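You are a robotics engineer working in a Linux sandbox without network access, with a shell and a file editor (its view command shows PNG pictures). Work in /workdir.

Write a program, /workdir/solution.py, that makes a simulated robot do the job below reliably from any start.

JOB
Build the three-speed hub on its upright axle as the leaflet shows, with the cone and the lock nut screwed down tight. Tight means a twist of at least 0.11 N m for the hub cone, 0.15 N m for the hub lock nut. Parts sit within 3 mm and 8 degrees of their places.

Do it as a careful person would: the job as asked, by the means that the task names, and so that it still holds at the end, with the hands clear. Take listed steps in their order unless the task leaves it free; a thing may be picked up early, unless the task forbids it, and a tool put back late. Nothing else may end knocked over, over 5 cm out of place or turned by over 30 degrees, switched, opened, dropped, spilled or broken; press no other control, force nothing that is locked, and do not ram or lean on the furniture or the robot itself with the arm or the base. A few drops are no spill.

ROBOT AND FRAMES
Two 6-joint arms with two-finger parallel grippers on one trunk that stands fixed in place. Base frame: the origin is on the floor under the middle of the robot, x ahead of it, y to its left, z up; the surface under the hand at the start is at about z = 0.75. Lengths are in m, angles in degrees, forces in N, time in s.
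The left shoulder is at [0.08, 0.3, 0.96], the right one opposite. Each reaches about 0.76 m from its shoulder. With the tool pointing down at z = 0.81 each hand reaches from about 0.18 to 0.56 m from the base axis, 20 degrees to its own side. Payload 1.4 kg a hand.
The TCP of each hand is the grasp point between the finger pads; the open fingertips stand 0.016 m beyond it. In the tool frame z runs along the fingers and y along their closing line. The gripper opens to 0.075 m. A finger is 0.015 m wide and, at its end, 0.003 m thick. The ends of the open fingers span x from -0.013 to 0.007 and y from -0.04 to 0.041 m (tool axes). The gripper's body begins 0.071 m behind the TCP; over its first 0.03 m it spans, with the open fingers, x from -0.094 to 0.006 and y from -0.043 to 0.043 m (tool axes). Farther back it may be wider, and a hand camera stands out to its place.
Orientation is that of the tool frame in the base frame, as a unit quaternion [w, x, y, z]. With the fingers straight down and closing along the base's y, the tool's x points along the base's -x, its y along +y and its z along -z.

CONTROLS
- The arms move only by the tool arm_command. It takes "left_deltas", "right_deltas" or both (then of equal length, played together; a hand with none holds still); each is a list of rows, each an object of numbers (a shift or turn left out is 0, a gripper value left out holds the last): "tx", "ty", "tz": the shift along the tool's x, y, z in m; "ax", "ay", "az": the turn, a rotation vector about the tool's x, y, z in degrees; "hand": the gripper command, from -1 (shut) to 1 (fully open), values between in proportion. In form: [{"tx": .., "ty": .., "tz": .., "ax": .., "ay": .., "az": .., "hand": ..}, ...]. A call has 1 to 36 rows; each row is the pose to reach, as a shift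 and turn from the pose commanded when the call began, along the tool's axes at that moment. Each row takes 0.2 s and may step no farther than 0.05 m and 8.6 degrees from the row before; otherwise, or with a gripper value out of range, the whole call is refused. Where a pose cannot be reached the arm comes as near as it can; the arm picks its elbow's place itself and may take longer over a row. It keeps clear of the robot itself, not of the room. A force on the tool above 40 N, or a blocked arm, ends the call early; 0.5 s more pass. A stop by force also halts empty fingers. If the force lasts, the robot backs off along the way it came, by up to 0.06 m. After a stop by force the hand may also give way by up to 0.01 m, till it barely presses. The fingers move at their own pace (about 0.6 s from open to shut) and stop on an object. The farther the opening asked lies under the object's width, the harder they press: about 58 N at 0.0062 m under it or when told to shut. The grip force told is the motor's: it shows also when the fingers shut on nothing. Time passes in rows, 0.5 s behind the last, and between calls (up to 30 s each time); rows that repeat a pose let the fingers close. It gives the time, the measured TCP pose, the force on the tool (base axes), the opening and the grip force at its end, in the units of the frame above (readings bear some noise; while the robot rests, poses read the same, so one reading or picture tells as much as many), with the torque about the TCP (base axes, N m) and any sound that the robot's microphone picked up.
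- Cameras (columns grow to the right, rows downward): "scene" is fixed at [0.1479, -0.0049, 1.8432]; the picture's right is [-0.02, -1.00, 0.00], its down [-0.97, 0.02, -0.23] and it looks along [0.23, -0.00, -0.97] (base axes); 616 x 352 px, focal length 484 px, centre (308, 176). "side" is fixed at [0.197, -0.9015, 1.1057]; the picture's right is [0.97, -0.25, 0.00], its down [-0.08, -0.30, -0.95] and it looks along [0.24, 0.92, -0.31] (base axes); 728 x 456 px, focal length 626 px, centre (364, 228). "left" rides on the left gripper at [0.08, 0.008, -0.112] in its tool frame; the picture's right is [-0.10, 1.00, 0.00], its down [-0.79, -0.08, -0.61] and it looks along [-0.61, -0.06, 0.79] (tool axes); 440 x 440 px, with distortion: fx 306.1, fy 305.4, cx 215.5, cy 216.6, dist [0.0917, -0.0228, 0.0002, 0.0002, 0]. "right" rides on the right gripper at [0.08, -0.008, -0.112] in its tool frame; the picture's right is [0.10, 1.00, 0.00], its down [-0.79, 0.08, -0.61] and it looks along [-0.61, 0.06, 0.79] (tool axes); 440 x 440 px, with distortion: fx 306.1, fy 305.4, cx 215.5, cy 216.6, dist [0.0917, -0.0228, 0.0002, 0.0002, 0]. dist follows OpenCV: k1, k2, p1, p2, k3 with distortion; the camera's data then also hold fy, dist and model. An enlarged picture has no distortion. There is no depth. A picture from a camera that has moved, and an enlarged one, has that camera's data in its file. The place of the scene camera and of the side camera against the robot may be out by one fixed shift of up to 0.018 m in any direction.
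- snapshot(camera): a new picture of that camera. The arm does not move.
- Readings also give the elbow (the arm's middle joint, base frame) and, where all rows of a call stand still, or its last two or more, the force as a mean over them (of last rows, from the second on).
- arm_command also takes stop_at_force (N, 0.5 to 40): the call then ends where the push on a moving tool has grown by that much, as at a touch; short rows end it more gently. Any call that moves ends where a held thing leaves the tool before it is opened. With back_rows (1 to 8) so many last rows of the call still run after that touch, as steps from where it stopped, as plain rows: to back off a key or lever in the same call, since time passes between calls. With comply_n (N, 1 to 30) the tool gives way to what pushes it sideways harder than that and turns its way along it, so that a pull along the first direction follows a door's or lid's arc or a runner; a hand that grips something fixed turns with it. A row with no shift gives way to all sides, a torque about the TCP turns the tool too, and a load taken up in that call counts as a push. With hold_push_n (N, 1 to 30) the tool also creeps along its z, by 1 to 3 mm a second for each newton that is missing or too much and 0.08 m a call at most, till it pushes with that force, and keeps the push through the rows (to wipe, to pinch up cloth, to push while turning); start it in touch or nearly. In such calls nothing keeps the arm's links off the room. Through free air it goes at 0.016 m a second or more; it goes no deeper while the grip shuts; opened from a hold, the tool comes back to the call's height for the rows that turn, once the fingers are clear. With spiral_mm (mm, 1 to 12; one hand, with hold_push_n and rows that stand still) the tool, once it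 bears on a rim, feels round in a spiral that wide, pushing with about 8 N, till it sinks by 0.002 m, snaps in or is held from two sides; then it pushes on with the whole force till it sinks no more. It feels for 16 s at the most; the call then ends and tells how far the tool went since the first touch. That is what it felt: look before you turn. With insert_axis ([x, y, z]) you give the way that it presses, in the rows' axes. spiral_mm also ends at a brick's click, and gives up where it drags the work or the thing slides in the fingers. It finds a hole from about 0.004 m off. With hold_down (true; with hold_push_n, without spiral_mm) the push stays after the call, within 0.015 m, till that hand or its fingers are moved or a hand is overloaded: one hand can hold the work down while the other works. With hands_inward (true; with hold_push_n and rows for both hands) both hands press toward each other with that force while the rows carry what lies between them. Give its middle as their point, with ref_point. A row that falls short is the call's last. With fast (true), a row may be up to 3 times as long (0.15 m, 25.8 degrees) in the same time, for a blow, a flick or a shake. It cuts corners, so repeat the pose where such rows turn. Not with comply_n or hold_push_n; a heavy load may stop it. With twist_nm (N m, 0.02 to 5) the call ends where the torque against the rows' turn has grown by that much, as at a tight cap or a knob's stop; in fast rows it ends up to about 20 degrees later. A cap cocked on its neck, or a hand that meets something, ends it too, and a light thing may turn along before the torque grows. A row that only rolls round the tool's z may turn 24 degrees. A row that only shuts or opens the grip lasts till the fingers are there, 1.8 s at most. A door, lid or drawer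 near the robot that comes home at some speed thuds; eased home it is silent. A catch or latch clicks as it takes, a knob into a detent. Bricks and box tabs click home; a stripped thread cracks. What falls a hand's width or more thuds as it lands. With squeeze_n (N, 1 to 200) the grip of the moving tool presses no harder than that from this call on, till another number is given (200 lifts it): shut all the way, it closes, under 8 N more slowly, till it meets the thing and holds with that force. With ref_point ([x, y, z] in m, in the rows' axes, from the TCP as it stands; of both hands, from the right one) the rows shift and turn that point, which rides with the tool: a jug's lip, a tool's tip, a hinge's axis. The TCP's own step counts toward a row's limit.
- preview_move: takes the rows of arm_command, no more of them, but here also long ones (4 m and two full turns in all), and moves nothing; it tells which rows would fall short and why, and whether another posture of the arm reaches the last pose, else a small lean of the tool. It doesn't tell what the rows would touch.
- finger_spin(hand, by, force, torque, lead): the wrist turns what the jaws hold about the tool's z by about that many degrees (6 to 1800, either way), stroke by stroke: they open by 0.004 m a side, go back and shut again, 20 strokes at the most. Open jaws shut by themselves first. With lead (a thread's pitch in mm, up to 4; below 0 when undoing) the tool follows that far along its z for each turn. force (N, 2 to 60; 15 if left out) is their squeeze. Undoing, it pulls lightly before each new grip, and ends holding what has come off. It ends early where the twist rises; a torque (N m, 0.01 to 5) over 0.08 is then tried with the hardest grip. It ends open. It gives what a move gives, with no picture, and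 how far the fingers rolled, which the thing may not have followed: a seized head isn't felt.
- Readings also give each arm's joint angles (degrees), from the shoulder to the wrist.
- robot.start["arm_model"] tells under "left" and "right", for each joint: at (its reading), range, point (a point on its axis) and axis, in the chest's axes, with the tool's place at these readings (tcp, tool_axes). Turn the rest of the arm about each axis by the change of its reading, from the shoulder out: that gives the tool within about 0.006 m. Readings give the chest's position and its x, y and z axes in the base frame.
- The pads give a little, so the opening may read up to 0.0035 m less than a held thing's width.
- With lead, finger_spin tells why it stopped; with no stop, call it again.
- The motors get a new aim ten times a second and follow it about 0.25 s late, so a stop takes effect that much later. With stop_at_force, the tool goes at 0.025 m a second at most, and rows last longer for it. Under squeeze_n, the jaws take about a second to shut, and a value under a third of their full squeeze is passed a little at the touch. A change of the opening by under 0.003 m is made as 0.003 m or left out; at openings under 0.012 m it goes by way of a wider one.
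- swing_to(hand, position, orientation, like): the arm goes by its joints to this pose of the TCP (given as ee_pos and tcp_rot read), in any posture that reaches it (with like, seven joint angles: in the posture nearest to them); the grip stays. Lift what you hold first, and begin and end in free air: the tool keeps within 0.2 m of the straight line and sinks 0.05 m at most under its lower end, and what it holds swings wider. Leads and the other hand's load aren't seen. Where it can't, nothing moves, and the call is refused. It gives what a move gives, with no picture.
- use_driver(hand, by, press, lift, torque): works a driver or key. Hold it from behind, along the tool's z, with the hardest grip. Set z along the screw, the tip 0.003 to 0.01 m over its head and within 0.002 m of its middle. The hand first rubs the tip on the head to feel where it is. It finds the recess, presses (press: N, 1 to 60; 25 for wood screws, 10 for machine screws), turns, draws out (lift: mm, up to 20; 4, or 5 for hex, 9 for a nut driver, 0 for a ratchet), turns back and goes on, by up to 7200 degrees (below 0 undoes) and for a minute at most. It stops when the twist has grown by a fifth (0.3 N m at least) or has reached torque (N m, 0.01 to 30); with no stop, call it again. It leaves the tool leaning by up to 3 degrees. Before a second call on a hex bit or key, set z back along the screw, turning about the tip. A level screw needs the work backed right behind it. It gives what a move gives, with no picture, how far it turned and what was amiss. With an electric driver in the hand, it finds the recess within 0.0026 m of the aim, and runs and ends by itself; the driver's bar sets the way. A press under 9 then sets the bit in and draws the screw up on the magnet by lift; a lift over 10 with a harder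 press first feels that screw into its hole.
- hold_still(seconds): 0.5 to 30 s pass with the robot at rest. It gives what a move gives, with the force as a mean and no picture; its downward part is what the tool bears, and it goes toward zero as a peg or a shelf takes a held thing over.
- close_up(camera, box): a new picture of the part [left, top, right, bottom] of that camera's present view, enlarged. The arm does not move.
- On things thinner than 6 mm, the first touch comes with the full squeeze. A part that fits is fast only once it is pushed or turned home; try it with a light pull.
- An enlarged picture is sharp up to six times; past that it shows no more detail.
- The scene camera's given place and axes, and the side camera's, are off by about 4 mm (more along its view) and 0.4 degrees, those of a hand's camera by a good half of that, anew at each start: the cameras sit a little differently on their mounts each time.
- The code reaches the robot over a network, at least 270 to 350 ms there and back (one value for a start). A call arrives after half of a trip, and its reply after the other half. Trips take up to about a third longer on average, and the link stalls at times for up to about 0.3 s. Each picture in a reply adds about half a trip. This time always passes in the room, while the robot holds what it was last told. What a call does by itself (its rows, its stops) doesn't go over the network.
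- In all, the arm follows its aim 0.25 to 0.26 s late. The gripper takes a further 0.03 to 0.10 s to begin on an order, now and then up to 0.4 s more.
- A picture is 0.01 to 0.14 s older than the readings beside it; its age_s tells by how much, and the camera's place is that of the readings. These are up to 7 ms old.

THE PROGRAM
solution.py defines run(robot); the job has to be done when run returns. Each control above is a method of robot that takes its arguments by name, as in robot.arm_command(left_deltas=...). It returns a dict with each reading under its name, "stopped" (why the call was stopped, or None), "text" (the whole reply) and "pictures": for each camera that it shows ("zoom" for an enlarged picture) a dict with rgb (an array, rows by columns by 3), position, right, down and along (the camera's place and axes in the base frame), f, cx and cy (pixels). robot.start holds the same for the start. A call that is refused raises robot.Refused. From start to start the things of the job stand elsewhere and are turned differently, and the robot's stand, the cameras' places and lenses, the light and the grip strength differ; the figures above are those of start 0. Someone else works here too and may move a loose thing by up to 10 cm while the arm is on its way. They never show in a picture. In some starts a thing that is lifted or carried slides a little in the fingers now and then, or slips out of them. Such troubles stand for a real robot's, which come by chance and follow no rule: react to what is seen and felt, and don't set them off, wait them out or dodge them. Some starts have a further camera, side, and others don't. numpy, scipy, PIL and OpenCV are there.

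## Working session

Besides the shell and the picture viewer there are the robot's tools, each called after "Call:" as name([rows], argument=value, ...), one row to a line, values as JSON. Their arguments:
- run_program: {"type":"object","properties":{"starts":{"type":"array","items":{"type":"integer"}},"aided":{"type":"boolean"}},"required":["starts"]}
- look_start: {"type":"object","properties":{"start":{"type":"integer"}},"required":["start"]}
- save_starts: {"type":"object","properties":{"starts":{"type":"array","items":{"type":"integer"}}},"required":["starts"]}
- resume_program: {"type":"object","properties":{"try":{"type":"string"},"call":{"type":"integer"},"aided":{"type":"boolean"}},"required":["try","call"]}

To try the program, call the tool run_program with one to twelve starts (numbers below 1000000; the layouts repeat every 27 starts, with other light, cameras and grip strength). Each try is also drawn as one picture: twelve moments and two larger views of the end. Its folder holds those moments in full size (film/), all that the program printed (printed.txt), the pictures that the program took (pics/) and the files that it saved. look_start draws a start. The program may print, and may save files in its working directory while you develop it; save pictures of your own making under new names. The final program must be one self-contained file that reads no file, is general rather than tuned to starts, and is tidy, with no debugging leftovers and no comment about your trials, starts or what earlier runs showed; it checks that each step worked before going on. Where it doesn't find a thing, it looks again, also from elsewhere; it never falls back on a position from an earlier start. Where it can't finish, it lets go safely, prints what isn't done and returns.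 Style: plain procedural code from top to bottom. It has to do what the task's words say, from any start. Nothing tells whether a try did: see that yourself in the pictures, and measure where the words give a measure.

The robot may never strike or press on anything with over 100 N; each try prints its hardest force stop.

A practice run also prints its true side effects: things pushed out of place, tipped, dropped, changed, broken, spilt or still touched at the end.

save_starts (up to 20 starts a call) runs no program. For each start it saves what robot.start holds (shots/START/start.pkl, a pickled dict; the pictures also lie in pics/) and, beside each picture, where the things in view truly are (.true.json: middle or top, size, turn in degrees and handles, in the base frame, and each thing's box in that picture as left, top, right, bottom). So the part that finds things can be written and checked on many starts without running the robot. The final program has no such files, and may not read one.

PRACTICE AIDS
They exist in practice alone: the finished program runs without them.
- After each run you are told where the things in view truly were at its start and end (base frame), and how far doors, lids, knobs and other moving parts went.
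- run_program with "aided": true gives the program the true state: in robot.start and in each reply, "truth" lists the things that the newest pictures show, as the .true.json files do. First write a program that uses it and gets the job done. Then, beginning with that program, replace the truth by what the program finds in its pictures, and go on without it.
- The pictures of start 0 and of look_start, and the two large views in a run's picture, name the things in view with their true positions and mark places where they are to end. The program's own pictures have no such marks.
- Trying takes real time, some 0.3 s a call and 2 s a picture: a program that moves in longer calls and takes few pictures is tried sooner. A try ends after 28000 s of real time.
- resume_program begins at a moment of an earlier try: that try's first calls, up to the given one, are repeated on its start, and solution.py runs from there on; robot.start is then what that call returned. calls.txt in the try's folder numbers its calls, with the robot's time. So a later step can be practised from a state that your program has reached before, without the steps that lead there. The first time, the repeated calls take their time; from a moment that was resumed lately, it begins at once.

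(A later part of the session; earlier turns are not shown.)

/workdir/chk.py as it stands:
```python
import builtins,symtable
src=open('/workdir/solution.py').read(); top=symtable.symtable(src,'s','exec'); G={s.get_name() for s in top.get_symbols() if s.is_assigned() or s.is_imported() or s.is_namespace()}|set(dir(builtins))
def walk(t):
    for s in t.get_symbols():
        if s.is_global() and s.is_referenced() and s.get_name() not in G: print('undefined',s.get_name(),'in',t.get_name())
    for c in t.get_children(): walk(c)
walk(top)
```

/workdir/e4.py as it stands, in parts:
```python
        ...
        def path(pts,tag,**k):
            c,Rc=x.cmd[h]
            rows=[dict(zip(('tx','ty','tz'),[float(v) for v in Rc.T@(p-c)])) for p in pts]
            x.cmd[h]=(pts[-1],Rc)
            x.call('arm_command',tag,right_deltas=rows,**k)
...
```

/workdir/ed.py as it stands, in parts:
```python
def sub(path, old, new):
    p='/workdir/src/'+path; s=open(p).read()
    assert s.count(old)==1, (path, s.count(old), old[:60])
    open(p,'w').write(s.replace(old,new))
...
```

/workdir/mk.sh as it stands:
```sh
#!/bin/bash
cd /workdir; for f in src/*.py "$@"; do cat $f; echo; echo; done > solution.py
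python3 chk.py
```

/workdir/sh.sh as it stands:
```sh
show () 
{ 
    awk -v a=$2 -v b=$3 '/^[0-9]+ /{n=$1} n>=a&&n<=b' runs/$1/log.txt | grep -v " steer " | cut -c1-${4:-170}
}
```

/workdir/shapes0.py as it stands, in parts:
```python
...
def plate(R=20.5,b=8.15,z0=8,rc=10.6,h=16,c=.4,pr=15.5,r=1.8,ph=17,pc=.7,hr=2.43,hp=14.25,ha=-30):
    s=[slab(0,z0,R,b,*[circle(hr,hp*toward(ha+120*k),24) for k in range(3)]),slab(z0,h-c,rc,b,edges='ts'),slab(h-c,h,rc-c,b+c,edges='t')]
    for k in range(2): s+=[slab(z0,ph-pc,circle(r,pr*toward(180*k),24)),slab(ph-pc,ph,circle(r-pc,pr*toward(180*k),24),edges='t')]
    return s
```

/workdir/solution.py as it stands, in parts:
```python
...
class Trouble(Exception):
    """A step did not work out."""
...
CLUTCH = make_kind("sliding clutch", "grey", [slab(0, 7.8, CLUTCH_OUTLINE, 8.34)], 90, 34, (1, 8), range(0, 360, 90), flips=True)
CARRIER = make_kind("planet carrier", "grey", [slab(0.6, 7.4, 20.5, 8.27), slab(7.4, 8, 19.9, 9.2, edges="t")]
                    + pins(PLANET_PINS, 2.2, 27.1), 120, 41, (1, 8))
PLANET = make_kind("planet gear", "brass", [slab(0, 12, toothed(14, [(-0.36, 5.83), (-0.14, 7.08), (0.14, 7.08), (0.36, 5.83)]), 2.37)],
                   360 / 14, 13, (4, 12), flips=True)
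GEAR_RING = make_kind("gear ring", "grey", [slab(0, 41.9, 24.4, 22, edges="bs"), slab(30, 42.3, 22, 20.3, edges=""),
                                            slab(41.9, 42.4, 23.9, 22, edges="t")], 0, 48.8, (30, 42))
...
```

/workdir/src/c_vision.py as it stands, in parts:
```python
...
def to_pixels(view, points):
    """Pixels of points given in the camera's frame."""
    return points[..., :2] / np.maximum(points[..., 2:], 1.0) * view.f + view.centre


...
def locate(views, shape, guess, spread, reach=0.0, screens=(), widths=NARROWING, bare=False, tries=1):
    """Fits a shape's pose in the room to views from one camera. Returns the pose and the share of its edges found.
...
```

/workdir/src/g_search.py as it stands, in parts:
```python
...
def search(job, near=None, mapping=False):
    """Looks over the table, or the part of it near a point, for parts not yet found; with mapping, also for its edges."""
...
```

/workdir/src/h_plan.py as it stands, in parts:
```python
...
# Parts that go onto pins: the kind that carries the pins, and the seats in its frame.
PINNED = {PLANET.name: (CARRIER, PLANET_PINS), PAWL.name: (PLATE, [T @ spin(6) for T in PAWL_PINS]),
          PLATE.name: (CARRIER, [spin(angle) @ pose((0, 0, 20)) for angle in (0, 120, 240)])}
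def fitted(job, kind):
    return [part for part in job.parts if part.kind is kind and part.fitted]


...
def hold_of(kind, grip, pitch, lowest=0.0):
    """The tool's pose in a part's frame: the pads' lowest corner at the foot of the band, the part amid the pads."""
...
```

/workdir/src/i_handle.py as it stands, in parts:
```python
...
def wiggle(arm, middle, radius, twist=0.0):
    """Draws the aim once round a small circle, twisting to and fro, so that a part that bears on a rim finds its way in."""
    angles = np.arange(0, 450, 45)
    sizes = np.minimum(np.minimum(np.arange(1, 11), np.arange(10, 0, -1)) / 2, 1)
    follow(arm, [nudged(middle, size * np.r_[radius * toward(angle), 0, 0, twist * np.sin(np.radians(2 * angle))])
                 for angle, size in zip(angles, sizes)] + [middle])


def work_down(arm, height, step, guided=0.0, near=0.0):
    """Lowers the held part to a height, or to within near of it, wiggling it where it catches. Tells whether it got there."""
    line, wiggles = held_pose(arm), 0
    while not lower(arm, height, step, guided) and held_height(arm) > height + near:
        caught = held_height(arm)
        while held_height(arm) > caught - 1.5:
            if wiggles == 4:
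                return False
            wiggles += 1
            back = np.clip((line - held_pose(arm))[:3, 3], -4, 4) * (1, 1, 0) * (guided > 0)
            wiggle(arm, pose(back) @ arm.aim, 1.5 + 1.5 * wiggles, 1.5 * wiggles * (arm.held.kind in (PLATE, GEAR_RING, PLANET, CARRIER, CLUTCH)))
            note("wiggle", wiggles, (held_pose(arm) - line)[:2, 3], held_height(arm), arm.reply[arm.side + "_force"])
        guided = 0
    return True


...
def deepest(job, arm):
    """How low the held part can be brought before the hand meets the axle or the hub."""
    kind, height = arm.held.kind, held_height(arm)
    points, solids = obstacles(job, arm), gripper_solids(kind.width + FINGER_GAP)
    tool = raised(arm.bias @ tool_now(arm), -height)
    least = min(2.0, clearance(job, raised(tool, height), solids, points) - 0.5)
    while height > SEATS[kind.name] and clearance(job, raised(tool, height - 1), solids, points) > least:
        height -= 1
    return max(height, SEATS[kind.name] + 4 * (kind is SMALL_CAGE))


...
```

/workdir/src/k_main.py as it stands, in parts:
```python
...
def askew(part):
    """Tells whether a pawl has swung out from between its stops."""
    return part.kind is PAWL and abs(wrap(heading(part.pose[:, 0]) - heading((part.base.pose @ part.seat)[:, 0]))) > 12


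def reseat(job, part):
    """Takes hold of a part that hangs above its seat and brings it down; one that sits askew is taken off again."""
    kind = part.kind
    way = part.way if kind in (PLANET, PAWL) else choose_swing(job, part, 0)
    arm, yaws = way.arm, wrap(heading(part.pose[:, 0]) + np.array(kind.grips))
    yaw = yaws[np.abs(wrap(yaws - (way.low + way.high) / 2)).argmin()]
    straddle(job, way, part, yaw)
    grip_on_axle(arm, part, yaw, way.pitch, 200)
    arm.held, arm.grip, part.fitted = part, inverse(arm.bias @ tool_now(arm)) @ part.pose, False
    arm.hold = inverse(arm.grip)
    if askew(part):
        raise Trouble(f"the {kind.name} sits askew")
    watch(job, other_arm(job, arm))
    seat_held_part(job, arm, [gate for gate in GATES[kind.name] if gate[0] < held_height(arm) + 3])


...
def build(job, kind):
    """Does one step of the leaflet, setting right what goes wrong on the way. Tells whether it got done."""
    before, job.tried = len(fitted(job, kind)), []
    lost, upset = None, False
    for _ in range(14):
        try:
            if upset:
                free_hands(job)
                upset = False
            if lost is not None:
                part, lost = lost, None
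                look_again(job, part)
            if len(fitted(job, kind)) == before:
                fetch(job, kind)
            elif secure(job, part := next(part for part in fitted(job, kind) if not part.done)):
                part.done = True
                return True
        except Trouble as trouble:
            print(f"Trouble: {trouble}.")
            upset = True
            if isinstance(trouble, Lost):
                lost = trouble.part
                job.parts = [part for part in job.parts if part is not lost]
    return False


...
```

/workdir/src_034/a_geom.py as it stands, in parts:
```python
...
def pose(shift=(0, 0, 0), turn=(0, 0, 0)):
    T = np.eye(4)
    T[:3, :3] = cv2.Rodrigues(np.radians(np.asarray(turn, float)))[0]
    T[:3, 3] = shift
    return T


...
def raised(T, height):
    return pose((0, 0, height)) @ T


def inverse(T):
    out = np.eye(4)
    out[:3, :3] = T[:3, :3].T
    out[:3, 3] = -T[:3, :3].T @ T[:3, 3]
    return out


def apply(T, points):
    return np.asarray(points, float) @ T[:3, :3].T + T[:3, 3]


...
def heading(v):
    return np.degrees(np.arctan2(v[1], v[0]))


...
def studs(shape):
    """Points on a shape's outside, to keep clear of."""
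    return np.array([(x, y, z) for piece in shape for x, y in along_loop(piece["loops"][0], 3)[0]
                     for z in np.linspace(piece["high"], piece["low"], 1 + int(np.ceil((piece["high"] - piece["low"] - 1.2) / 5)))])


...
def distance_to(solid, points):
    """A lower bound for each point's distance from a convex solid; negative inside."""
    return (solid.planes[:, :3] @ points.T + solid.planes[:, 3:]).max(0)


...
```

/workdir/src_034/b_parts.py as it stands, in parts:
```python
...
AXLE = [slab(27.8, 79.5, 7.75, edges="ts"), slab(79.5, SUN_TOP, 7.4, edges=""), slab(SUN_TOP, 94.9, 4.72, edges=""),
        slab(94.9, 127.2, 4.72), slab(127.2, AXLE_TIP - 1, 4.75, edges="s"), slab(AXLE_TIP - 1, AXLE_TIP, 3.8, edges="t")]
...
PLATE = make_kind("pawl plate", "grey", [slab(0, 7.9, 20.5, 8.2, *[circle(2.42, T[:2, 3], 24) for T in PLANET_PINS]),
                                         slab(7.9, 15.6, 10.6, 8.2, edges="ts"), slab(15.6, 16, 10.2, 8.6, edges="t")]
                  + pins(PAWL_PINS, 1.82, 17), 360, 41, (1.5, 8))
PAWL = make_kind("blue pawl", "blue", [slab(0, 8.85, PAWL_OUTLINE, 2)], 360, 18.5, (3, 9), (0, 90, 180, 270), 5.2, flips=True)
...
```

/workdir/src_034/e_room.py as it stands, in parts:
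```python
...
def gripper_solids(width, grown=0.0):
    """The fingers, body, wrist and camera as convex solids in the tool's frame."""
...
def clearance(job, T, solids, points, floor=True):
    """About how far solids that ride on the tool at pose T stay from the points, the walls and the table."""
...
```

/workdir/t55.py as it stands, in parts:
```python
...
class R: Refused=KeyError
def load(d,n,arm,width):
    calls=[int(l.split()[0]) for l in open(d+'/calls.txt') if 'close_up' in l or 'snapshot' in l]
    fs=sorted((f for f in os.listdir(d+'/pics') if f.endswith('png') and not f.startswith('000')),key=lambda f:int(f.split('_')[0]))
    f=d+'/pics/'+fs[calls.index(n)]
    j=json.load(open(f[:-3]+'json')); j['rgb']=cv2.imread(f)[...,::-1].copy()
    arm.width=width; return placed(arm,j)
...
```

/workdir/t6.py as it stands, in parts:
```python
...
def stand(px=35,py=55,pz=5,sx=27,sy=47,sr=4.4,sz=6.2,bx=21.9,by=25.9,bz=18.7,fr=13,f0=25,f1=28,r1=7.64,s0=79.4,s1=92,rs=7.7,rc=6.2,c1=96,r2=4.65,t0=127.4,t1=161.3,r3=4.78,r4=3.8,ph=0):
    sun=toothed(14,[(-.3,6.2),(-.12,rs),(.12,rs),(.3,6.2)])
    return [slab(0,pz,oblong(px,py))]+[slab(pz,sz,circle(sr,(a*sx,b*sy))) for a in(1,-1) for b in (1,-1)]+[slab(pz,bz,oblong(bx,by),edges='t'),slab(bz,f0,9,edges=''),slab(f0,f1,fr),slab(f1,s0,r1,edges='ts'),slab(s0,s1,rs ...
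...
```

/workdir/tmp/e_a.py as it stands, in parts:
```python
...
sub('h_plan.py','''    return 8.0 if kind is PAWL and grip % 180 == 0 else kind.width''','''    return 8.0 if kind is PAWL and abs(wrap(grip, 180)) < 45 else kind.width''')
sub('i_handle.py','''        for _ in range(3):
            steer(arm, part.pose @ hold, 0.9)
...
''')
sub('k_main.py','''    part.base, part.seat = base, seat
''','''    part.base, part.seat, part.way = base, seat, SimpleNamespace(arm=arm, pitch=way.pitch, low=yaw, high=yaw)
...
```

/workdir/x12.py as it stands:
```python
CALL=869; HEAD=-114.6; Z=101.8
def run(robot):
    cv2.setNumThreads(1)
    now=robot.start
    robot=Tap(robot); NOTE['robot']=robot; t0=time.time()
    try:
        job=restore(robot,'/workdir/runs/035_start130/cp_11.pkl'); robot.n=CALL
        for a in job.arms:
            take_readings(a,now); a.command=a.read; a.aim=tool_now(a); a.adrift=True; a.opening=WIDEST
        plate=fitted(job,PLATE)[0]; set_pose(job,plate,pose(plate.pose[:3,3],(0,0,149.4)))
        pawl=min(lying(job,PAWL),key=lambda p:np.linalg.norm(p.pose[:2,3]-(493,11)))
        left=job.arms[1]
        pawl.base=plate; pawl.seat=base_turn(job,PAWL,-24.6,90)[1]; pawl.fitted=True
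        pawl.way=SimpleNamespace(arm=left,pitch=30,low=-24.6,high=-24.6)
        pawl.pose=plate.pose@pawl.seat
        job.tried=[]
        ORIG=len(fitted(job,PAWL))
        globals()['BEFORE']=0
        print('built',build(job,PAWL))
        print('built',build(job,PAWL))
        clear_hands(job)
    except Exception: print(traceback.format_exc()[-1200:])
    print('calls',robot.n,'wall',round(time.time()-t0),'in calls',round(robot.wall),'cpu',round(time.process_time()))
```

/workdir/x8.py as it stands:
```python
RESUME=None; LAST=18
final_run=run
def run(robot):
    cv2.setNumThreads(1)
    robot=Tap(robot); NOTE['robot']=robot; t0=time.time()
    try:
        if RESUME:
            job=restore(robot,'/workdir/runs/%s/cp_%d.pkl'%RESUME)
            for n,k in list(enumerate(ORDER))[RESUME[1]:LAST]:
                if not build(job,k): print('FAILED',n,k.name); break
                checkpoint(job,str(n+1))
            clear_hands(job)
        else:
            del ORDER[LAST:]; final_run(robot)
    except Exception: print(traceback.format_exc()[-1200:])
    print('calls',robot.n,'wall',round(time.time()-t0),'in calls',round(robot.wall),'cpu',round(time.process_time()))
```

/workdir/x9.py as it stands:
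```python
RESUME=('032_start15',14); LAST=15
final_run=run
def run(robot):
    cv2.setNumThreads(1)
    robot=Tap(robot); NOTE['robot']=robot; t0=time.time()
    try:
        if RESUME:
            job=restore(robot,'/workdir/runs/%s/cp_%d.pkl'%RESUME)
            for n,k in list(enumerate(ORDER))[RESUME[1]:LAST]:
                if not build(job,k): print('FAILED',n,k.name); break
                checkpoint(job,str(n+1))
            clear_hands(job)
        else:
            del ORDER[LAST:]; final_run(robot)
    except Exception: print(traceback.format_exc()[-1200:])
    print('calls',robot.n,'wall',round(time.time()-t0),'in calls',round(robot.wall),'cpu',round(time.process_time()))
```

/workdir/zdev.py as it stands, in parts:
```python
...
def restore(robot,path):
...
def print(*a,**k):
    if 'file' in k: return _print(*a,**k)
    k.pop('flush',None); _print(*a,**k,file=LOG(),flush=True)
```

View /workdir/m.png

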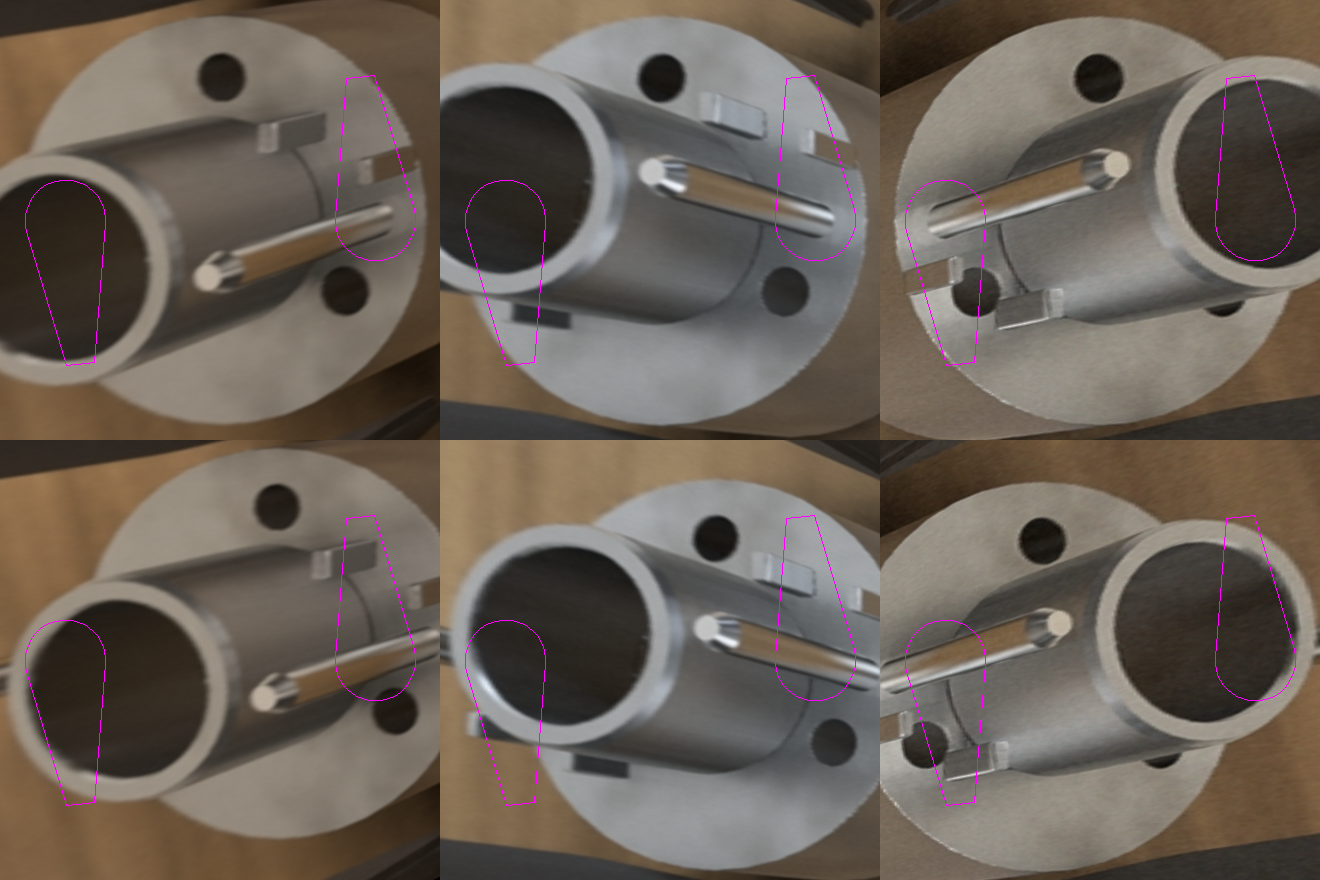

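```bash
cd /workdir && cat > t73.py <<'E'
exec(open('t55.py').read().split('def dataset')[0])
d='runs/035_start130'; job=restore(R(),d+'/cp_11.pkl'); ims=[]
for n,side,w in ((868,0,75),(869,1,75),(874,1,26.5)):
    arm=job.arms[side]; v=load(d,n,arm,w)
    P=pose((*job.stand[:2,3],750+91.8),(0,0,149.4))
    P,f=locate([v],PLATE.shape,P,(2,2,2,.3,.3,2),3,[(AXLE,job.stand)],tries=3)
    T0=raised(P@PINNED[PAWL.name][1][0],2.4)
    T,g=locate([v],PAWL.shape,T0,(1,1,1,4,4,4),2,[(AXLE,job.stand)],tries=3)
    Q=inverse(P)@T
    print(round(f,2),round(g,2),'pos in plate',Q[:3,3],'tail dir',Q[:3,0],'side dir',Q[:3,1],'heading',heading(Q[:,0]))
    c=to_pixels(v,apply(inverse(v.eye)@T,(5,0,2))).astype(int); h=int(14*v.f/apply(inverse(v.eye)@T,(5,0,2))[2])
    ims.append(cv2.resize(np.pad(v.rgb,((99,99),(99,99),(0,0)))[c[1]+99-h:c[1]+99+h,c[0]+99-h:c[0]+99+h][::-1,::-1],(480,480),interpolation=cv2.INTER_CUBIC))
cv2.imwrite('m.png',(255*(np.hstack(ims)/255.)**.7).astype(np.uint8)[...,::-1])
E
python3 t73.py
```

```text
0.6 0.84 pos in plate [15.64 -0.23 10.06] tail dir [-0.07  1.    0.02] side dir [-0.99 -0.07 -0.13] heading 94.10982331330257
0.46 0.78 pos in plate [14.78  0.4   9.85] tail dir [-0.12  0.99 -0.02] side dir [-0.99 -0.12 -0.11] heading 96.75873869894353
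0.43 0.76 pos in plate [15.22  0.15 10.33] tail dir [-0.13  0.99 -0.  ] side dir [-0.98 -0.13 -0.12] heading 97.28255676163593
```

View /workdir/m.png

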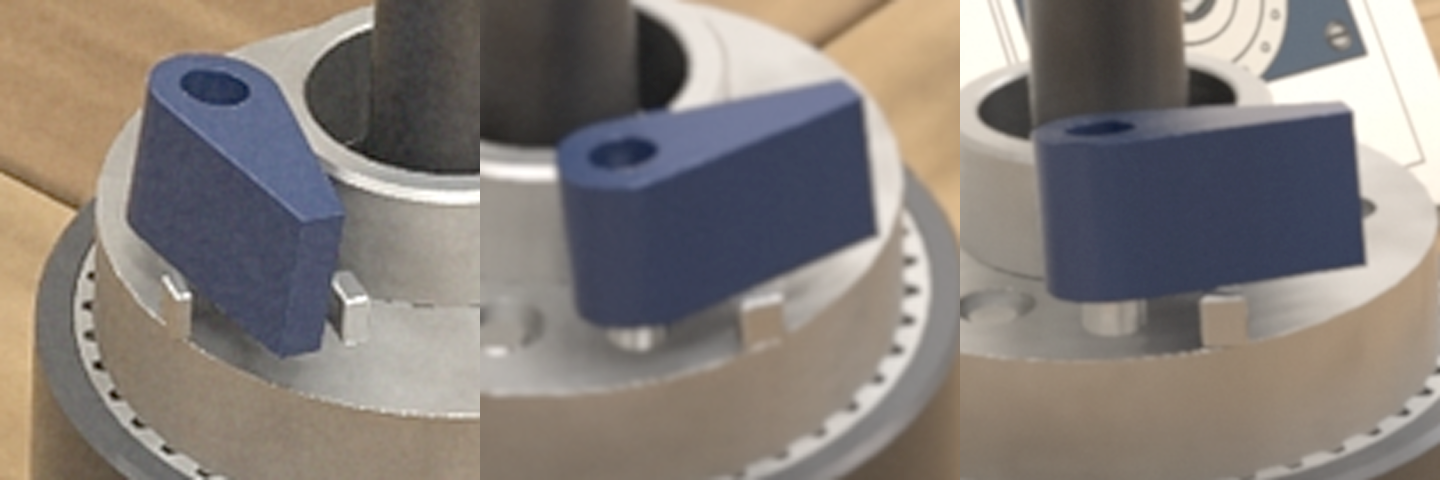

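```bash
cd /workdir && grep "hub pawl plate\|hub blue pawl" runs/036_start130/log.txt | tail -8 | cut -c1-100; python3 - <<'E'
import json,glob,re,numpy as np
# lying pawls: my heading against the true turn
for s in (130,):
    pass
import pickle
for f in sorted(glob.glob('shots/*/pics/*scene*.true.json'))[:2]:
    j=json.load(open(f)); things=j if isinstance(j,list) else j.get('things',j)
    print(f,[t for t in things if 'pawl' in str(t.get('name',''))][:3])
E
```

```text
970 1466 hub blue pawl [-14.18 6.46 99.42 0.79 -110.65] [-0.02 -0.02 0.01] [0.84 0.83]
1009 1523 hub pawl plate [-0.28 -0.47 92. 0.56 152.2] [0.39 0.39 -0.23] [0.7 0.8]
1012 1531 hub pawl plate [0.44 -0.35 91.58 0.08 152.47] [1.83 -0.01 -0.19] [0.65 0.74]
1020 1546 hub pawl plate [-0.64 0.29 92.04 0.44 -57.86] [-0.13 1.55 -0.8] [0.72 0.6]
1026 1558 hub pawl plate [-0.09 0.51 91.92 0.35 -29.99] [0.52 1.49 -0.28] [0.67 0.61]
1076 1634 hub pawl plate [-0.5 0.21 91.93 0.52 -30.26] [0.23 0.13 -0.39] [0.7 0.76]
1077 1634 hub blue pawl [-13.96 8.07 99.82 0.25 -114.04] [0.14 0.07 -0.02] [0.82 0.76]
1078 1634 hub blue pawl [-13.84 7.92 99.56 0.7 -111.44] [0.07 0.01 0.11] [0.87 0.81]
shots/0/pics/000_scene.true.json [{'name': 'pawl plate', 'centre': [0.338, -0.043, 0.759], 'size': [0.041, 0.041, 0.017], 'yaw': -170.0, 'tilt': 0, 'foot_top_z': [0.75, 0.767], 'box': [319, 197, 337, 215]}, {'name': 'blue pawl', 'centre': [0.289, -0.393, 0.755], 'size': [0.008, 0.019, 0.009], 'yaw': 96.0, 'tilt': 0, 'foot_top_z': [0.75, 0.759], 'box': [481, 220, 487, 228]}, {'name': 'blue pawl', 'centre': [0.289, -0.09, 0.755], 'size': [0.008, 0.019, 0.009], 'yaw': 168.0, 'tilt': 0, 'foot_top_z': [0.75, 0.759]}]
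shots/1/pics/000_scene.true.json [{'name': 'pawl plate', 'centre': [0.519, -0.356, 0.759], 'size': [0.041, 0.041, 0.017], 'yaw': 11.0, 'tilt': 0, 'foot_top_z': [0.75, 0.767], 'box': [381, 280, 397, 296]}, {'name': 'blue pawl', 'centre': [0.403, 0.023, 0.755], 'size': [0.008, 0.019, 0.009], 'yaw': 11.0, 'tilt': 0, 'foot_top_z': [0.75, 0.759]}, {'name': 'blue pawl', 'centre': [0.515, -0.265, 0.755], 'size': [0.008, 0.019, 0.009], 'yaw': 7.0, 'tilt': 0, 'foot_top_z': [0.75, 0.759]}]
```

```bash
cd /workdir && python3 - <<'E'
import json,glob,re,numpy as np
D=[]
for f in glob.glob('runs/0[23]*_start*/log.txt'):
    s=re.search(r'start(\d+)',f)[1]
    tf=glob.glob(f'shots/{s}/pics/*.true.json')
    if not tf: continue
    things=[t for g in tf for t in json.load(open(g))]
    for m in re.finditer(r'FOUND (blue pawl|pawl plate) \[([^\]]*)\] (\S+) (\S+)',open(f).read()):
        p=np.array(m[2].split(),float)
        c=[t for t in things if t['name']==m[1] and np.linalg.norm(np.array(t['centre'][:2])*1000-p)<9]
        if c: D.append((m[1],(float(m[3])-c[0]['yaw']+180)%360-180))
for k in ('blue pawl','pawl plate'):
    a=np.array([d for n,d in D if n==k]); print(k,len(a),np.percentile(a,[10,25,50,75,90]))
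print({k for t in things for k in t}, {t['name'] for t in things})
E
grep -h "blue pawl middle" -o runs/03*/printed.txt | wc -l
```

```text
0Traceback (most recent call last):
  File "<stdin>", line 10, in <module>
TypeError: string indices must be integers, not 'str'
```

```bash
cd /workdir && python3 - <<'E'
import json,glob,re,numpy as np
D=[]
def th(g):
    j=json.load(open(g)); return j if isinstance(j,list) else j['things']
print(json.load(open('shots/0/pics/000_scene.true.json')).keys())
for f in glob.glob('runs/0[23]*_start*/log.txt'):
    s=re.search(r'start(\d+)',f)[1]
    tf=glob.glob(f'shots/{s}/pics/*.true.json')
    if not tf: continue
    things=[t for g in tf for t in th(g)]
    for m in re.finditer(r'FOUND (blue pawl|pawl plate) \[([^\]]*)\] (\S+) (\S+)',open(f).read()):
        p=np.array(m[2].split(),float)
        c=[t for t in things if t['name']==m[1] and np.linalg.norm(np.array(t['centre'][:2])*1000-p)<9]
        if c: D.append((m[1],(float(m[3])-c[0]['yaw']+180)%360-180))
for k in ('blue pawl','pawl plate'):
    a=np.array([d for n,d in D if n==k]); print(k,len(a),np.percentile(a,[10,25,50,75,90]))
print({k for t in things for k in t})
E
```

```text
dict_keys(['time_s', 'things'])
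blue pawl 35 [95.914 97.17  97.58  98.445 99.114]
pawl plate 12 [-1.499  -1.385  -0.285   0.0925  0.436 ]
{'yaw', 'centre', 'foot_top_z', 'tilt', 'name', 'size', 'box'}
```

```bash
cd /workdir && sed -i 's/\[T @ spin(6) for T in PAWL_PINS\]/[T @ spin(8) for T in PAWL_PINS]/' src/h_plan.py && ./mk.sh zdev.py x8.py && cat > t74.py <<'E'
exec(open('t55.py').read().split('def dataset')[0])
job=restore(R(),'runs/035_start130/cp_11.pkl'); plate=fitted(job,PLATE)[0]
for pitch in (20,25,30,35,40):
    row=[]
    for z in (105,103,102,101,100):
        S=plate.pose@PINNED[PAWL.name][1][0]; S[2,3]=750+z
        T=S@hold_of(PAWL,90,pitch); sol=gripper_solids(PAWL.width+4)
        pp=apply(plate.pose,PLATE.studs); L=apply(inverse(T),pp); dd=np.min([distance_to(s,L) for s in sol],0)
        row.append('%.1f %s ax %.1f'%(dd.min(),PLATE.studs[dd.argmin()].round(),clearance(job,T,sol,job.fixed_points)))
    print(pitch,row)
E
python3 t74.py; for r in runs/03[45]_start*; do awk '/CHECKPOINT 11/{f=1} /CHECKPOINT 13/{f=0} f&&/ lower /{l=$0} f&&/hub blue pawl/&&l{print l; l=""}' $r/log.txt; done | awk '{print int($4+0.5)}' | sort | uniq -c
```

```text
20 ['3.3 [ 9. -4. 16.] ax 2.5', '2.1 [ 7. -7. 16.] ax 2.4', '1.3 [ 7. -7. 16.] ax 2.4', '0.6 [ 8. -7. 16.] ax 2.4', '0.4 [ 8. -7. 16.] ax 2.4']
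25 ['3.6 [ 9. -4. 16.] ax 2.5', '2.5 [10. -4. 16.] ax 2.4', '1.8 [ 7. -7. 16.] ax 2.4', '0.9 [ 7. -7. 16.] ax 2.4', '0.2 [ 8. -7. 16.] ax 2.4']
30 ['3.9 [ 9. -4. 16.] ax 3.6', '2.5 [10. -4. 16.] ax 3.6', '2.3 [ 7. -7. 16.] ax 3.6', '1.5 [ 7. -7. 16.] ax 3.6', '0.6 [ 7. -7. 16.] ax 3.6']
35 ['4.1 [ 9. -4. 16.] ax 3.9', '2.5 [10. -4. 16.] ax 3.8', '2.5 [10. -4. 16.] ax 3.9', '2.0 [ 7. -7. 16.] ax 3.9', '1.2 [ 7. -7. 16.] ax 3.9']
40 ['4.1 [ 9. -4. 16.] ax 3.9', '2.6 [ 9. -4. 16.] ax 3.9', '2.5 [10. -4. 16.] ax 3.9', '2.4 [ 8. -7. 16.] ax 3.9', '1.6 [ 8. -7. 16.] ax 3.9']
      6 100
      4 101
     14 102
      8 103
      7 104
      3 105
```

```bash
cd /workdir && python3 - <<'E'
import sys; sys.path.insert(0,'/workdir')
from ed import *
sub('i_handle.py','''    """How low the held part can be brought before the hand meets the axle or the hub."""''','''    """How low the held part can be brought before the hand meets the axle or the hub. A pawl has to get between its stops."""''')
sub('i_handle.py','least = min(2.0, clearance','least = min(0.3 if kind is PAWL else 2.0, clearance')
sub('i_handle.py','''            wiggle(arm, pose(back) @ arm.aim, 1.5 + 1.5 * wiggles, 1.5 * wiggles * (arm.held.kind in (PLATE, GEAR_RING, PLANET, CARRIER, CLUTCH)))
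''','''            keyed = arm.held.kind in (CLUTCH, CARRIER, PLANET, GEAR_RING, PLATE, PAWL)
            wiggle(arm, pose(back) @ arm.aim, 1.5 + 1.5 * wiggles, 1.5 * wiggles * keyed)
''')
sub('k_main.py','''    """Takes hold of a part that hangs above its seat and brings it down; one that sits askew is taken off again."""''','''    """Takes hold of a part that hangs above its seat and brings it down. One that sits askew or keeps hanging is taken off."""''')
sub('k_main.py','''    if askew(part):
        raise Trouble(f"the {kind.name} sits askew")
''','''    job.tried.append("reseat")
    if askew(part) or job.tried.count("reseat") % 3 == 0:
        raise Trouble(f"the {kind.name} has to come off again")
''')
E
./mk.sh zdev.py x12.py; sed -i 's/before, job.tried = len(fitted(job, kind)), \[\]/before, job.tried = sum(p.done for p in fitted(job, kind)), []/' solution.py
```

```text
(no output)
```

Call:
resume_program(try="035_start130", call=869)

```text
start 130: the program ran to its end; ended at 1590 s after 177 calls; force stops 0; side effects: none; picture: runs/037_start130/film.png
truly, at the start (base frame, m): large hub ball cage middle [0.43, -0.136, 0.753], turned 38.0 degrees; sprocket driver middle [0.306, 0.203, 0.762], turned 38.0 degrees; brass ball ring middle [0.458, 0.25, 0.756], turned -106.0 degrees; red clutch spring middle [0.375, -0.137, 0.754], turned 144.0 degrees; sliding clutch middle [0.505, -0.057, 0.754], turned 61.0 degrees; planet carrier middle [0.343, 0.364, 0.764], turned -44.0 degrees; toothed gear ring middle [0.54, -0.348, 0.771], turned 29.0 degrees; pawl plate middle [0.395, 0.155, 0.759], turned 165.0 degrees; hub shell middle [0.561, -0.447, 0.792], turned 52.0 degrees; small hub ball cage middle [0.519, -0.199, 0.753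], turned -120.0 degrees; green axle spacer middle [0.472, -0.372, 0.754], turned 133.0 degrees; planet gear middle [0.505, -0.106, 0.756], turned 180.0 degrees; planet gear middle [0.241, 0.046, 0.756], turned -52.0 degrees; planet gear middle [0.429, 0.1, 0.756], turned -96.0 degrees; hub cone middle [0.443, -0.256, 0.755], turned 23.0 degrees; hub lock nut middle [0.274, -0.162, 0.754], turned -159.0 degrees
truly, at the end (base frame, m): sprocket driver middle [0.445, -0.055, 0.793], turned 67.0 degrees; brass ball ring middle [0.444, -0.055, 0.795], turned -119.0 degrees; planet carrier middle [0.445, -0.055, 0.836], turned -32.0 degrees; toothed gear ring middle [0.445, -0.055, 0.822], turned 52.0 degrees; pawl plate middle [0.445, -0.055, 0.851], turned -31.0 degrees; hub shell middle [0.561, -0.447, 0.792], turned 52.0 degrees; small hub ball cage middle [0.519, -0.199, 0.753], turned -120.0 degrees; green axle spacer middle [0.472, -0.372, 0.754], turned 133.0 degrees; planet gear middle [0.452, -0.043, 0.837], turned 21.0 degrees; planet gear middle [0.43, -0.054, 0.837], turned 28.0 degrees; blue pawl middle [0.429, -0.052, 0.855], turned 150.0 degrees; blue pawl middle [0.461, -0.059, 0.855], turned -34.0 degrees; hub cone middle [0.443, -0.256, 0.755], turned 23.0 degrees; hub lock nut middle [0.274, -0.162, 0.754], turned -159.0 degrees
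```

```bash
cd /workdir && . ./sh.sh; show 037_start130 869 1100 150 | grep "HUNG\|grip\|lower\|wiggle\|hub blue\|Troub\|built" | head -30; sed -i 's/^CALL=869/CALL=903/' x12.py;  ./mk.sh zdev.py x12.py; sed -i 's/before, job.tried = len(fitted(job, kind)), \[\]/before, job.tried = sum(p.done for p in fitted(job, kind)), []/' solution.py
```

```text
875 1331 hub blue pawl [-13.87 8.16 102.46 5.18 -116.26] [0.29 -0.17 -0.14] [0.76 0.79]
876 1331 hub blue pawl [-13.58 8.2 101.8 3.64 -114.75] [-0.09 0.24 -0.31] [0.73 0.84]
876 1331 HUNG blue pawl 2.1
882 1343 hub blue pawl [-13.56 8.11 102.14 6.1 -117.14] [0.89 0.91 0.36] [0.77 0.66]
887 1350 grip 17.2 49.4 [0.03, 0.06, 0.01]
895 1361 lower 99.7 [0.1 -0.1 101.9 3.4] [0.3 -0.2 101.8 4.4] [0.4 -0.8 101.8 5.2] [1.2 -0.2 102.2 4.6] [0.6 -0.6 101.4 4.9]
904 1371 hub blue pawl [-13.43 7.88 102.49 5.16 -115.98] [0.05 0.24 -0.16] [0.77 0.8]
905 1371 hub blue pawl [-13.11 7.94 102.02 3.58 -114.25] [-0.08 0.11 -0.16] [0.7 0.83]
905 1371 HUNG blue pawl 2.32
910 1382 hub blue pawl [-13. 7.83 102.03 5.8 -116.04] [0.52 0.78 0.39] [0.74 0.68]
916 1391 grip 17.2 50.0 [-0.03, 0.01, -0.01]
920 1397 lower 101.03 [-0.5 -0.4 101.6 3.]
928 1405 hub blue pawl [-13.26 7.79 99.7 0.15 -116.2] [0. 0.21 -0.17] [0.83 0.79]
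929 1405 hub blue pawl [-13.22 7.56 98.86 0.76 -113.77] [-0.05 0.22 -0.35] [0.85 0.83]
built True
956 1444 lower -2 [-0.9 1. 23.7 2.8] [-0.7 0.5 17.9 0.4] [-0.7 0.9 11.9 1.8] [-0.9 1.2 6.2 0.5] [-1.3 1.2 -0.1 0.2] [-1.2 1.1 -0.2 2.5] [-1.1 1.1 -0.3
974 1476 grip 40.4 14.5 [-0.04, 0.01, 0.03]
981 1491 grip 40.4 15.3 [0.01, -0.06, -0.06]
1032 1570 lower 104 [-0.5 -0. 110.1 -0.2] [-0.2 -0.2 107.5 1.5] [0.3 -0.1 103.6 2.]
1033 1571 lower 99.7 [-0.3 -0.2 100.1 1.4]
1041 1579 hub blue pawl [-13.42 7.83 99.76 0.09 -113.21] [-0.02 0.4 -0.02] [0.85 0.77]
1042 1579 hub blue pawl [-13.52 7.92 99.52 0.91 -110.8] [-0.08 0.23 -0.04] [0.78 0.81]
built True
```

Call:
resume_program(try="035_start130", call=903)

```text
start 130: the program ran to its end; ended at 1697 s after 208 calls; force stops 0; side effects: none; picture: runs/038_start130/film.png
truly, at the start (base frame, m): large hub ball cage middle [0.43, -0.136, 0.753], turned 38.0 degrees; sprocket driver middle [0.306, 0.203, 0.762], turned 38.0 degrees; brass ball ring middle [0.458, 0.25, 0.756], turned -106.0 degrees; red clutch spring middle [0.375, -0.137, 0.754], turned 144.0 degrees; sliding clutch middle [0.505, -0.057, 0.754], turned 61.0 degrees; planet carrier middle [0.343, 0.364, 0.764], turned -44.0 degrees; toothed gear ring middle [0.54, -0.348, 0.771], turned 29.0 degrees; pawl plate middle [0.395, 0.155, 0.759], turned 165.0 degrees; hub shell middle [0.561, -0.447, 0.792], turned 52.0 degrees; small hub ball cage middle [0.519, -0.199, 0.753], turned -120.0 degrees; green axle spacer middle [0.472, -0.372, 0.754], turned 133.0 degrees; planet gear middle [0.505, -0.106, 0.756], turned 180.0 degrees; planet gear middle [0.241, 0.046, 0.756], turned -52.0 degrees; planet gear middle [0.429,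 0.1, 0.756], turned -96.0 degrees; hub cone middle [0.443, -0.256, 0.755], turned 23.0 degrees; hub lock nut middle [0.274, -0.162, 0.754], turned -159.0 degrees
truly, at the end (base frame, m): sprocket driver middle [0.445, -0.055, 0.793], turned 68.0 degrees; brass ball ring middle [0.444, -0.055, 0.795], turned -119.0 degrees; planet carrier middle [0.445, -0.055, 0.836], turned -32.0 degrees; toothed gear ring middle [0.445, -0.055, 0.822], turned 52.0 degrees; pawl plate middle [0.445, -0.055, 0.851], turned -31.0 degrees; hub shell middle [0.561, -0.447, 0.792], turned 52.0 degrees; small hub ball cage middle [0.519, -0.199, 0.753], turned -120.0 degrees; green axle spacer middle [0.472, -0.372, 0.754], turned 133.0 degrees; planet gear middle [0.453, -0.043, 0.837], turned 22.0 degrees; blue pawl middle [0.429, -0.051, 0.855], turned 148.0 degrees; blue pawl middle [0.46, -0.058, 0.855], turned -30.0 degrees; hub cone middle [0.443, -0.256, 0.755], turned 23.0 degrees; hub lock nut middle [0.274, -0.162, 0.754], turned -159.0 degrees
```

```bash
cd /workdir && . ./sh.sh; show 038_start130 869 1200 130 | grep "HUNG\|grip\|wiggle\|hub blue\|Troub\|built\|WAY\|RELAY" | head -30; sed "s/^RESUME=None; LAST=18/RESUME=('035_start132',0); LAST=2/" x8.py > x9.py; ./mk.sh zdev.py x9.py
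```

```text
913 1387 hub blue pawl [-13.65 7.88 99.61 0.67 -126.74] [-0.06 0.12 -0.41] [0.4 0.83]
914 1387 hub blue pawl [-13.32 8.05 99.96 0.56 -126.26] [0.17 0.26 0.07] [0.33 0.78]
915 1387 hub blue pawl [-13.24 7.91 99.63 0.83 -137.18] [0.04 0.16 -0.19] [0.34 0.75]
916 1387 hub blue pawl [-13.66 7.9 100.02 0.08 -130.41] [-0.06 0.06 -0.23] [0.4 0.81]
917 1387 hub blue pawl [-13.09 7.87 100.05 2.14 148.98] [0.11 0.29 0.11] [0.87 0.82]
917 1387 HUNG blue pawl 0.35
922 1402 hub blue pawl [-13.23 7.58 100.12 1.45 146.85] [1.54 -0.08 -0.12] [0.71 0.62]
929 1411 grip 6.8 49.9 [-0.02, -0.02, 0.0]
Trouble: the blue pawl has to come off again.
943 1435 WAY blue pawl left 30 90 4.0 -23.33 3.8
980 1488 hub blue pawl [-13.22 7.78 100.06 0.06 -112.54] [-0.18 0.61 0.02] [0.83 0.8]
981 1488 hub blue pawl [-13.08 8.42 99.38 0.78 -109.03] [-0.1 0.18 -0.34] [0.82 0.82]
built True
987 1488 RELAY blue pawl left 20 180 4.0 [345.02 42.32] inf
1017 1541 WAY blue pawl left 30 90 4.0 -23.33 5.37
1031 1567 grip 40.2 14.0 [0.01, 0.06, 0.03]
1039 1583 grip 40.4 10.8 [0.02, 0.0, -0.02]
1106 1686 hub blue pawl [-13.57 8.1 99.45 0.22 -114.62] [-0.39 0.81 -0.05] [0.84 0.79]
1107 1686 hub blue pawl [-13.52 8.31 99.21 0.85 -111.66] [-0.07 0.14 -0.21] [0.84 0.82]
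built True
```

Call:
resume_program(try="035_start132", call=105)

```text
start 132: the program ran to its end; ended at 370 s after 137 calls; force stops 0; side effects: none; picture: runs/039_start132/film.png
truly, at the start (base frame, m): large hub ball cage middle [0.511, 0.121, 0.753], turned 101.0 degrees; sprocket driver middle [0.433, 0.319, 0.762], turned -176.0 degrees; brass ball ring middle [0.501, 0.416, 0.756], turned -12.0 degrees; sliding clutch middle [0.295, 0.356, 0.754], turned -32.0 degrees; planet carrier middle [0.428, 0.06, 0.764], turned 156.0 degrees; toothed gear ring middle [0.483, -0.288, 0.771], turned -52.0 degrees; pawl plate middle [0.602, 0.085, 0.759], turned 91.0 degrees; hub shell middle [0.669, -0.277, 0.792], turned 64.0 degrees; small hub ball cage middle [0.354, -0.019, 0.753], turned -115.0 degrees; green axle spacer middle [0.506, -0.057, 0.754], turned -100.0 degrees; planet gear middle [0.367, 0.279, 0.756], turned -80.0 degrees; planet gear middle [0.573, 0.326, 0.756], turned -120.0 degrees; blue pawl middle [0.54, 0.062, 0.755], turned 155.0 degrees; hub cone middle [0.361, -0.138, 0.755], turned 69.0 degrees; stabiliser nut middle [0.095, -0.52, 0.754], turned 180.0 degrees; hub leaflet middle [0.786, 0.069, 0.883], turned -79.0 degrees
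truly, at the end (base frame, m): large hub ball cage middle [0.495, 0.045, 0.782], turned 157.0 degrees; sprocket driver middle [0.495, 0.045, 0.793], turned 161.0 degrees; brass ball ring middle [0.501, 0.416, 0.756], turned -12.0 degrees; red clutch spring middle [0.314, 0.116, 0.754], turned 154.0 degrees; sliding clutch middle [0.295, 0.356, 0.754], turned -32.0 degrees; planet carrier middle [0.428, 0.06, 0.764], turned 156.0 degrees; toothed gear ring middle [0.483, -0.288, 0.771], turned -52.0 degrees; pawl plate middle [0.602, 0.085, 0.759], turned 91.0 degrees; hub shell middle [0.669, -0.277, 0.792], turned 64.0 degrees; small hub ball cage middle [0.354, -0.019, 0.753], turned -115.0 degrees; green axle spacer middle [0.506, -0.057, 0.754], turned -100.0 degrees; planet gear middle [0.367, 0.279, 0.756], turned -80.0 degrees; planet gear middle [0.596, 0.18, 0.756], turned -136.0 degrees; planet gear middle [0.573, 0.326, 0.756], turned -120.0 degrees; blue pawl middle [0.372, 0.035, 0.755], turned 170.0 degrees; hub cone middle [0.361, -0.138, 0.755], turned 69.0 degrees
```

```bash
cd /workdir && sed -n 1,16p runs/039_start132/log.txt | cut -c1-200; ./mk.sh zdev.py x8.py; rm -rf src_040; cp -r src src_040; python3 - <<'E'
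print([ (s, s%27) for s in range(135,162)])
E
```

```text
105 155 RESCUE blue pawl left -10 180 4.0 5.4
108 163 look left blue pawl 0.88 [1.57 -5.07 0.85 -0.15 -0.11 0.35]
109 165 steer [-0.1 -4.7 -7.6] [-0.2 -0.7 0.7] [-0.2 -0.7 0.7 -0.2 -0.2 -0.4]
110 166 steer [0.4 -0.5 -0.4] [0.4 -0.5 -0.4 -0.1 -0.2 -0.4]
111 166 look left blue pawl 0.92 [0.11 -0.46 -0.38 0.05 0.23 -0.03]
112 169 width 7.4 18.5
114 170 hand left blue pawl 0.86 [0.02 -0.19 0.29 -0.38 0.26 2.48]
120 182 lower -2 [-0.4 1.6 22.2 1.2] [-0.3 0.4 15.6 0.2] [-0.1 -0.6 11.1 1.1] [-0.5 -0.6 4.7 1.1] [0.4 -0.8 -1.9 1.9]
123 185 look left blue pawl 0.88 [-1.01 1.03 1.2 0.16 0.16 2.28]
125 190 WAY large ball cage left 45 280 4.0 -20.23 3.27
128 197 look left large ball cage 0.58 [1.53 -3.78 -0.44 -0.24 -0.05 -0.]
129 199 steer [0.3 -5.3 -8.] [1.2 0.7 0.3] [1.2 0.7 0.3 -0.1 0. 0.1]
131 201 steer [0.1 1.1 -0.9] [0.2 0.5 -0.5] [0.2 0.5 -0.5 0. 0.1 -0.]
132 201 look left large ball cage 0.61 [0.63 0.93 0.16 -0.2 -0.13 0.]
133 203 steer [0.8 1.4 -0.3] [0.5 -0.3 0.4] [0.5 -0.3 0.4 -0.1 0. -0.2]
134 203 look left large ball cage 0.61 [-0.01 0.89 -0.07 -0.2 -0.1 -0.]
[(135, 0), (136, 1), (137, 2), (138, 3), (139, 4), (140, 5), (141, 6), (142, 7), (143, 8), (144, 9), (145, 10), (146, 11), (147, 12), (148, 13), (149, 14), (150, 15), (151, 16), (152, 17), (153, 18), (154, 19), (155, 20), (156, 21), (157, 22), (158, 23), (159, 24), (160, 25), (161, 26)]
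```

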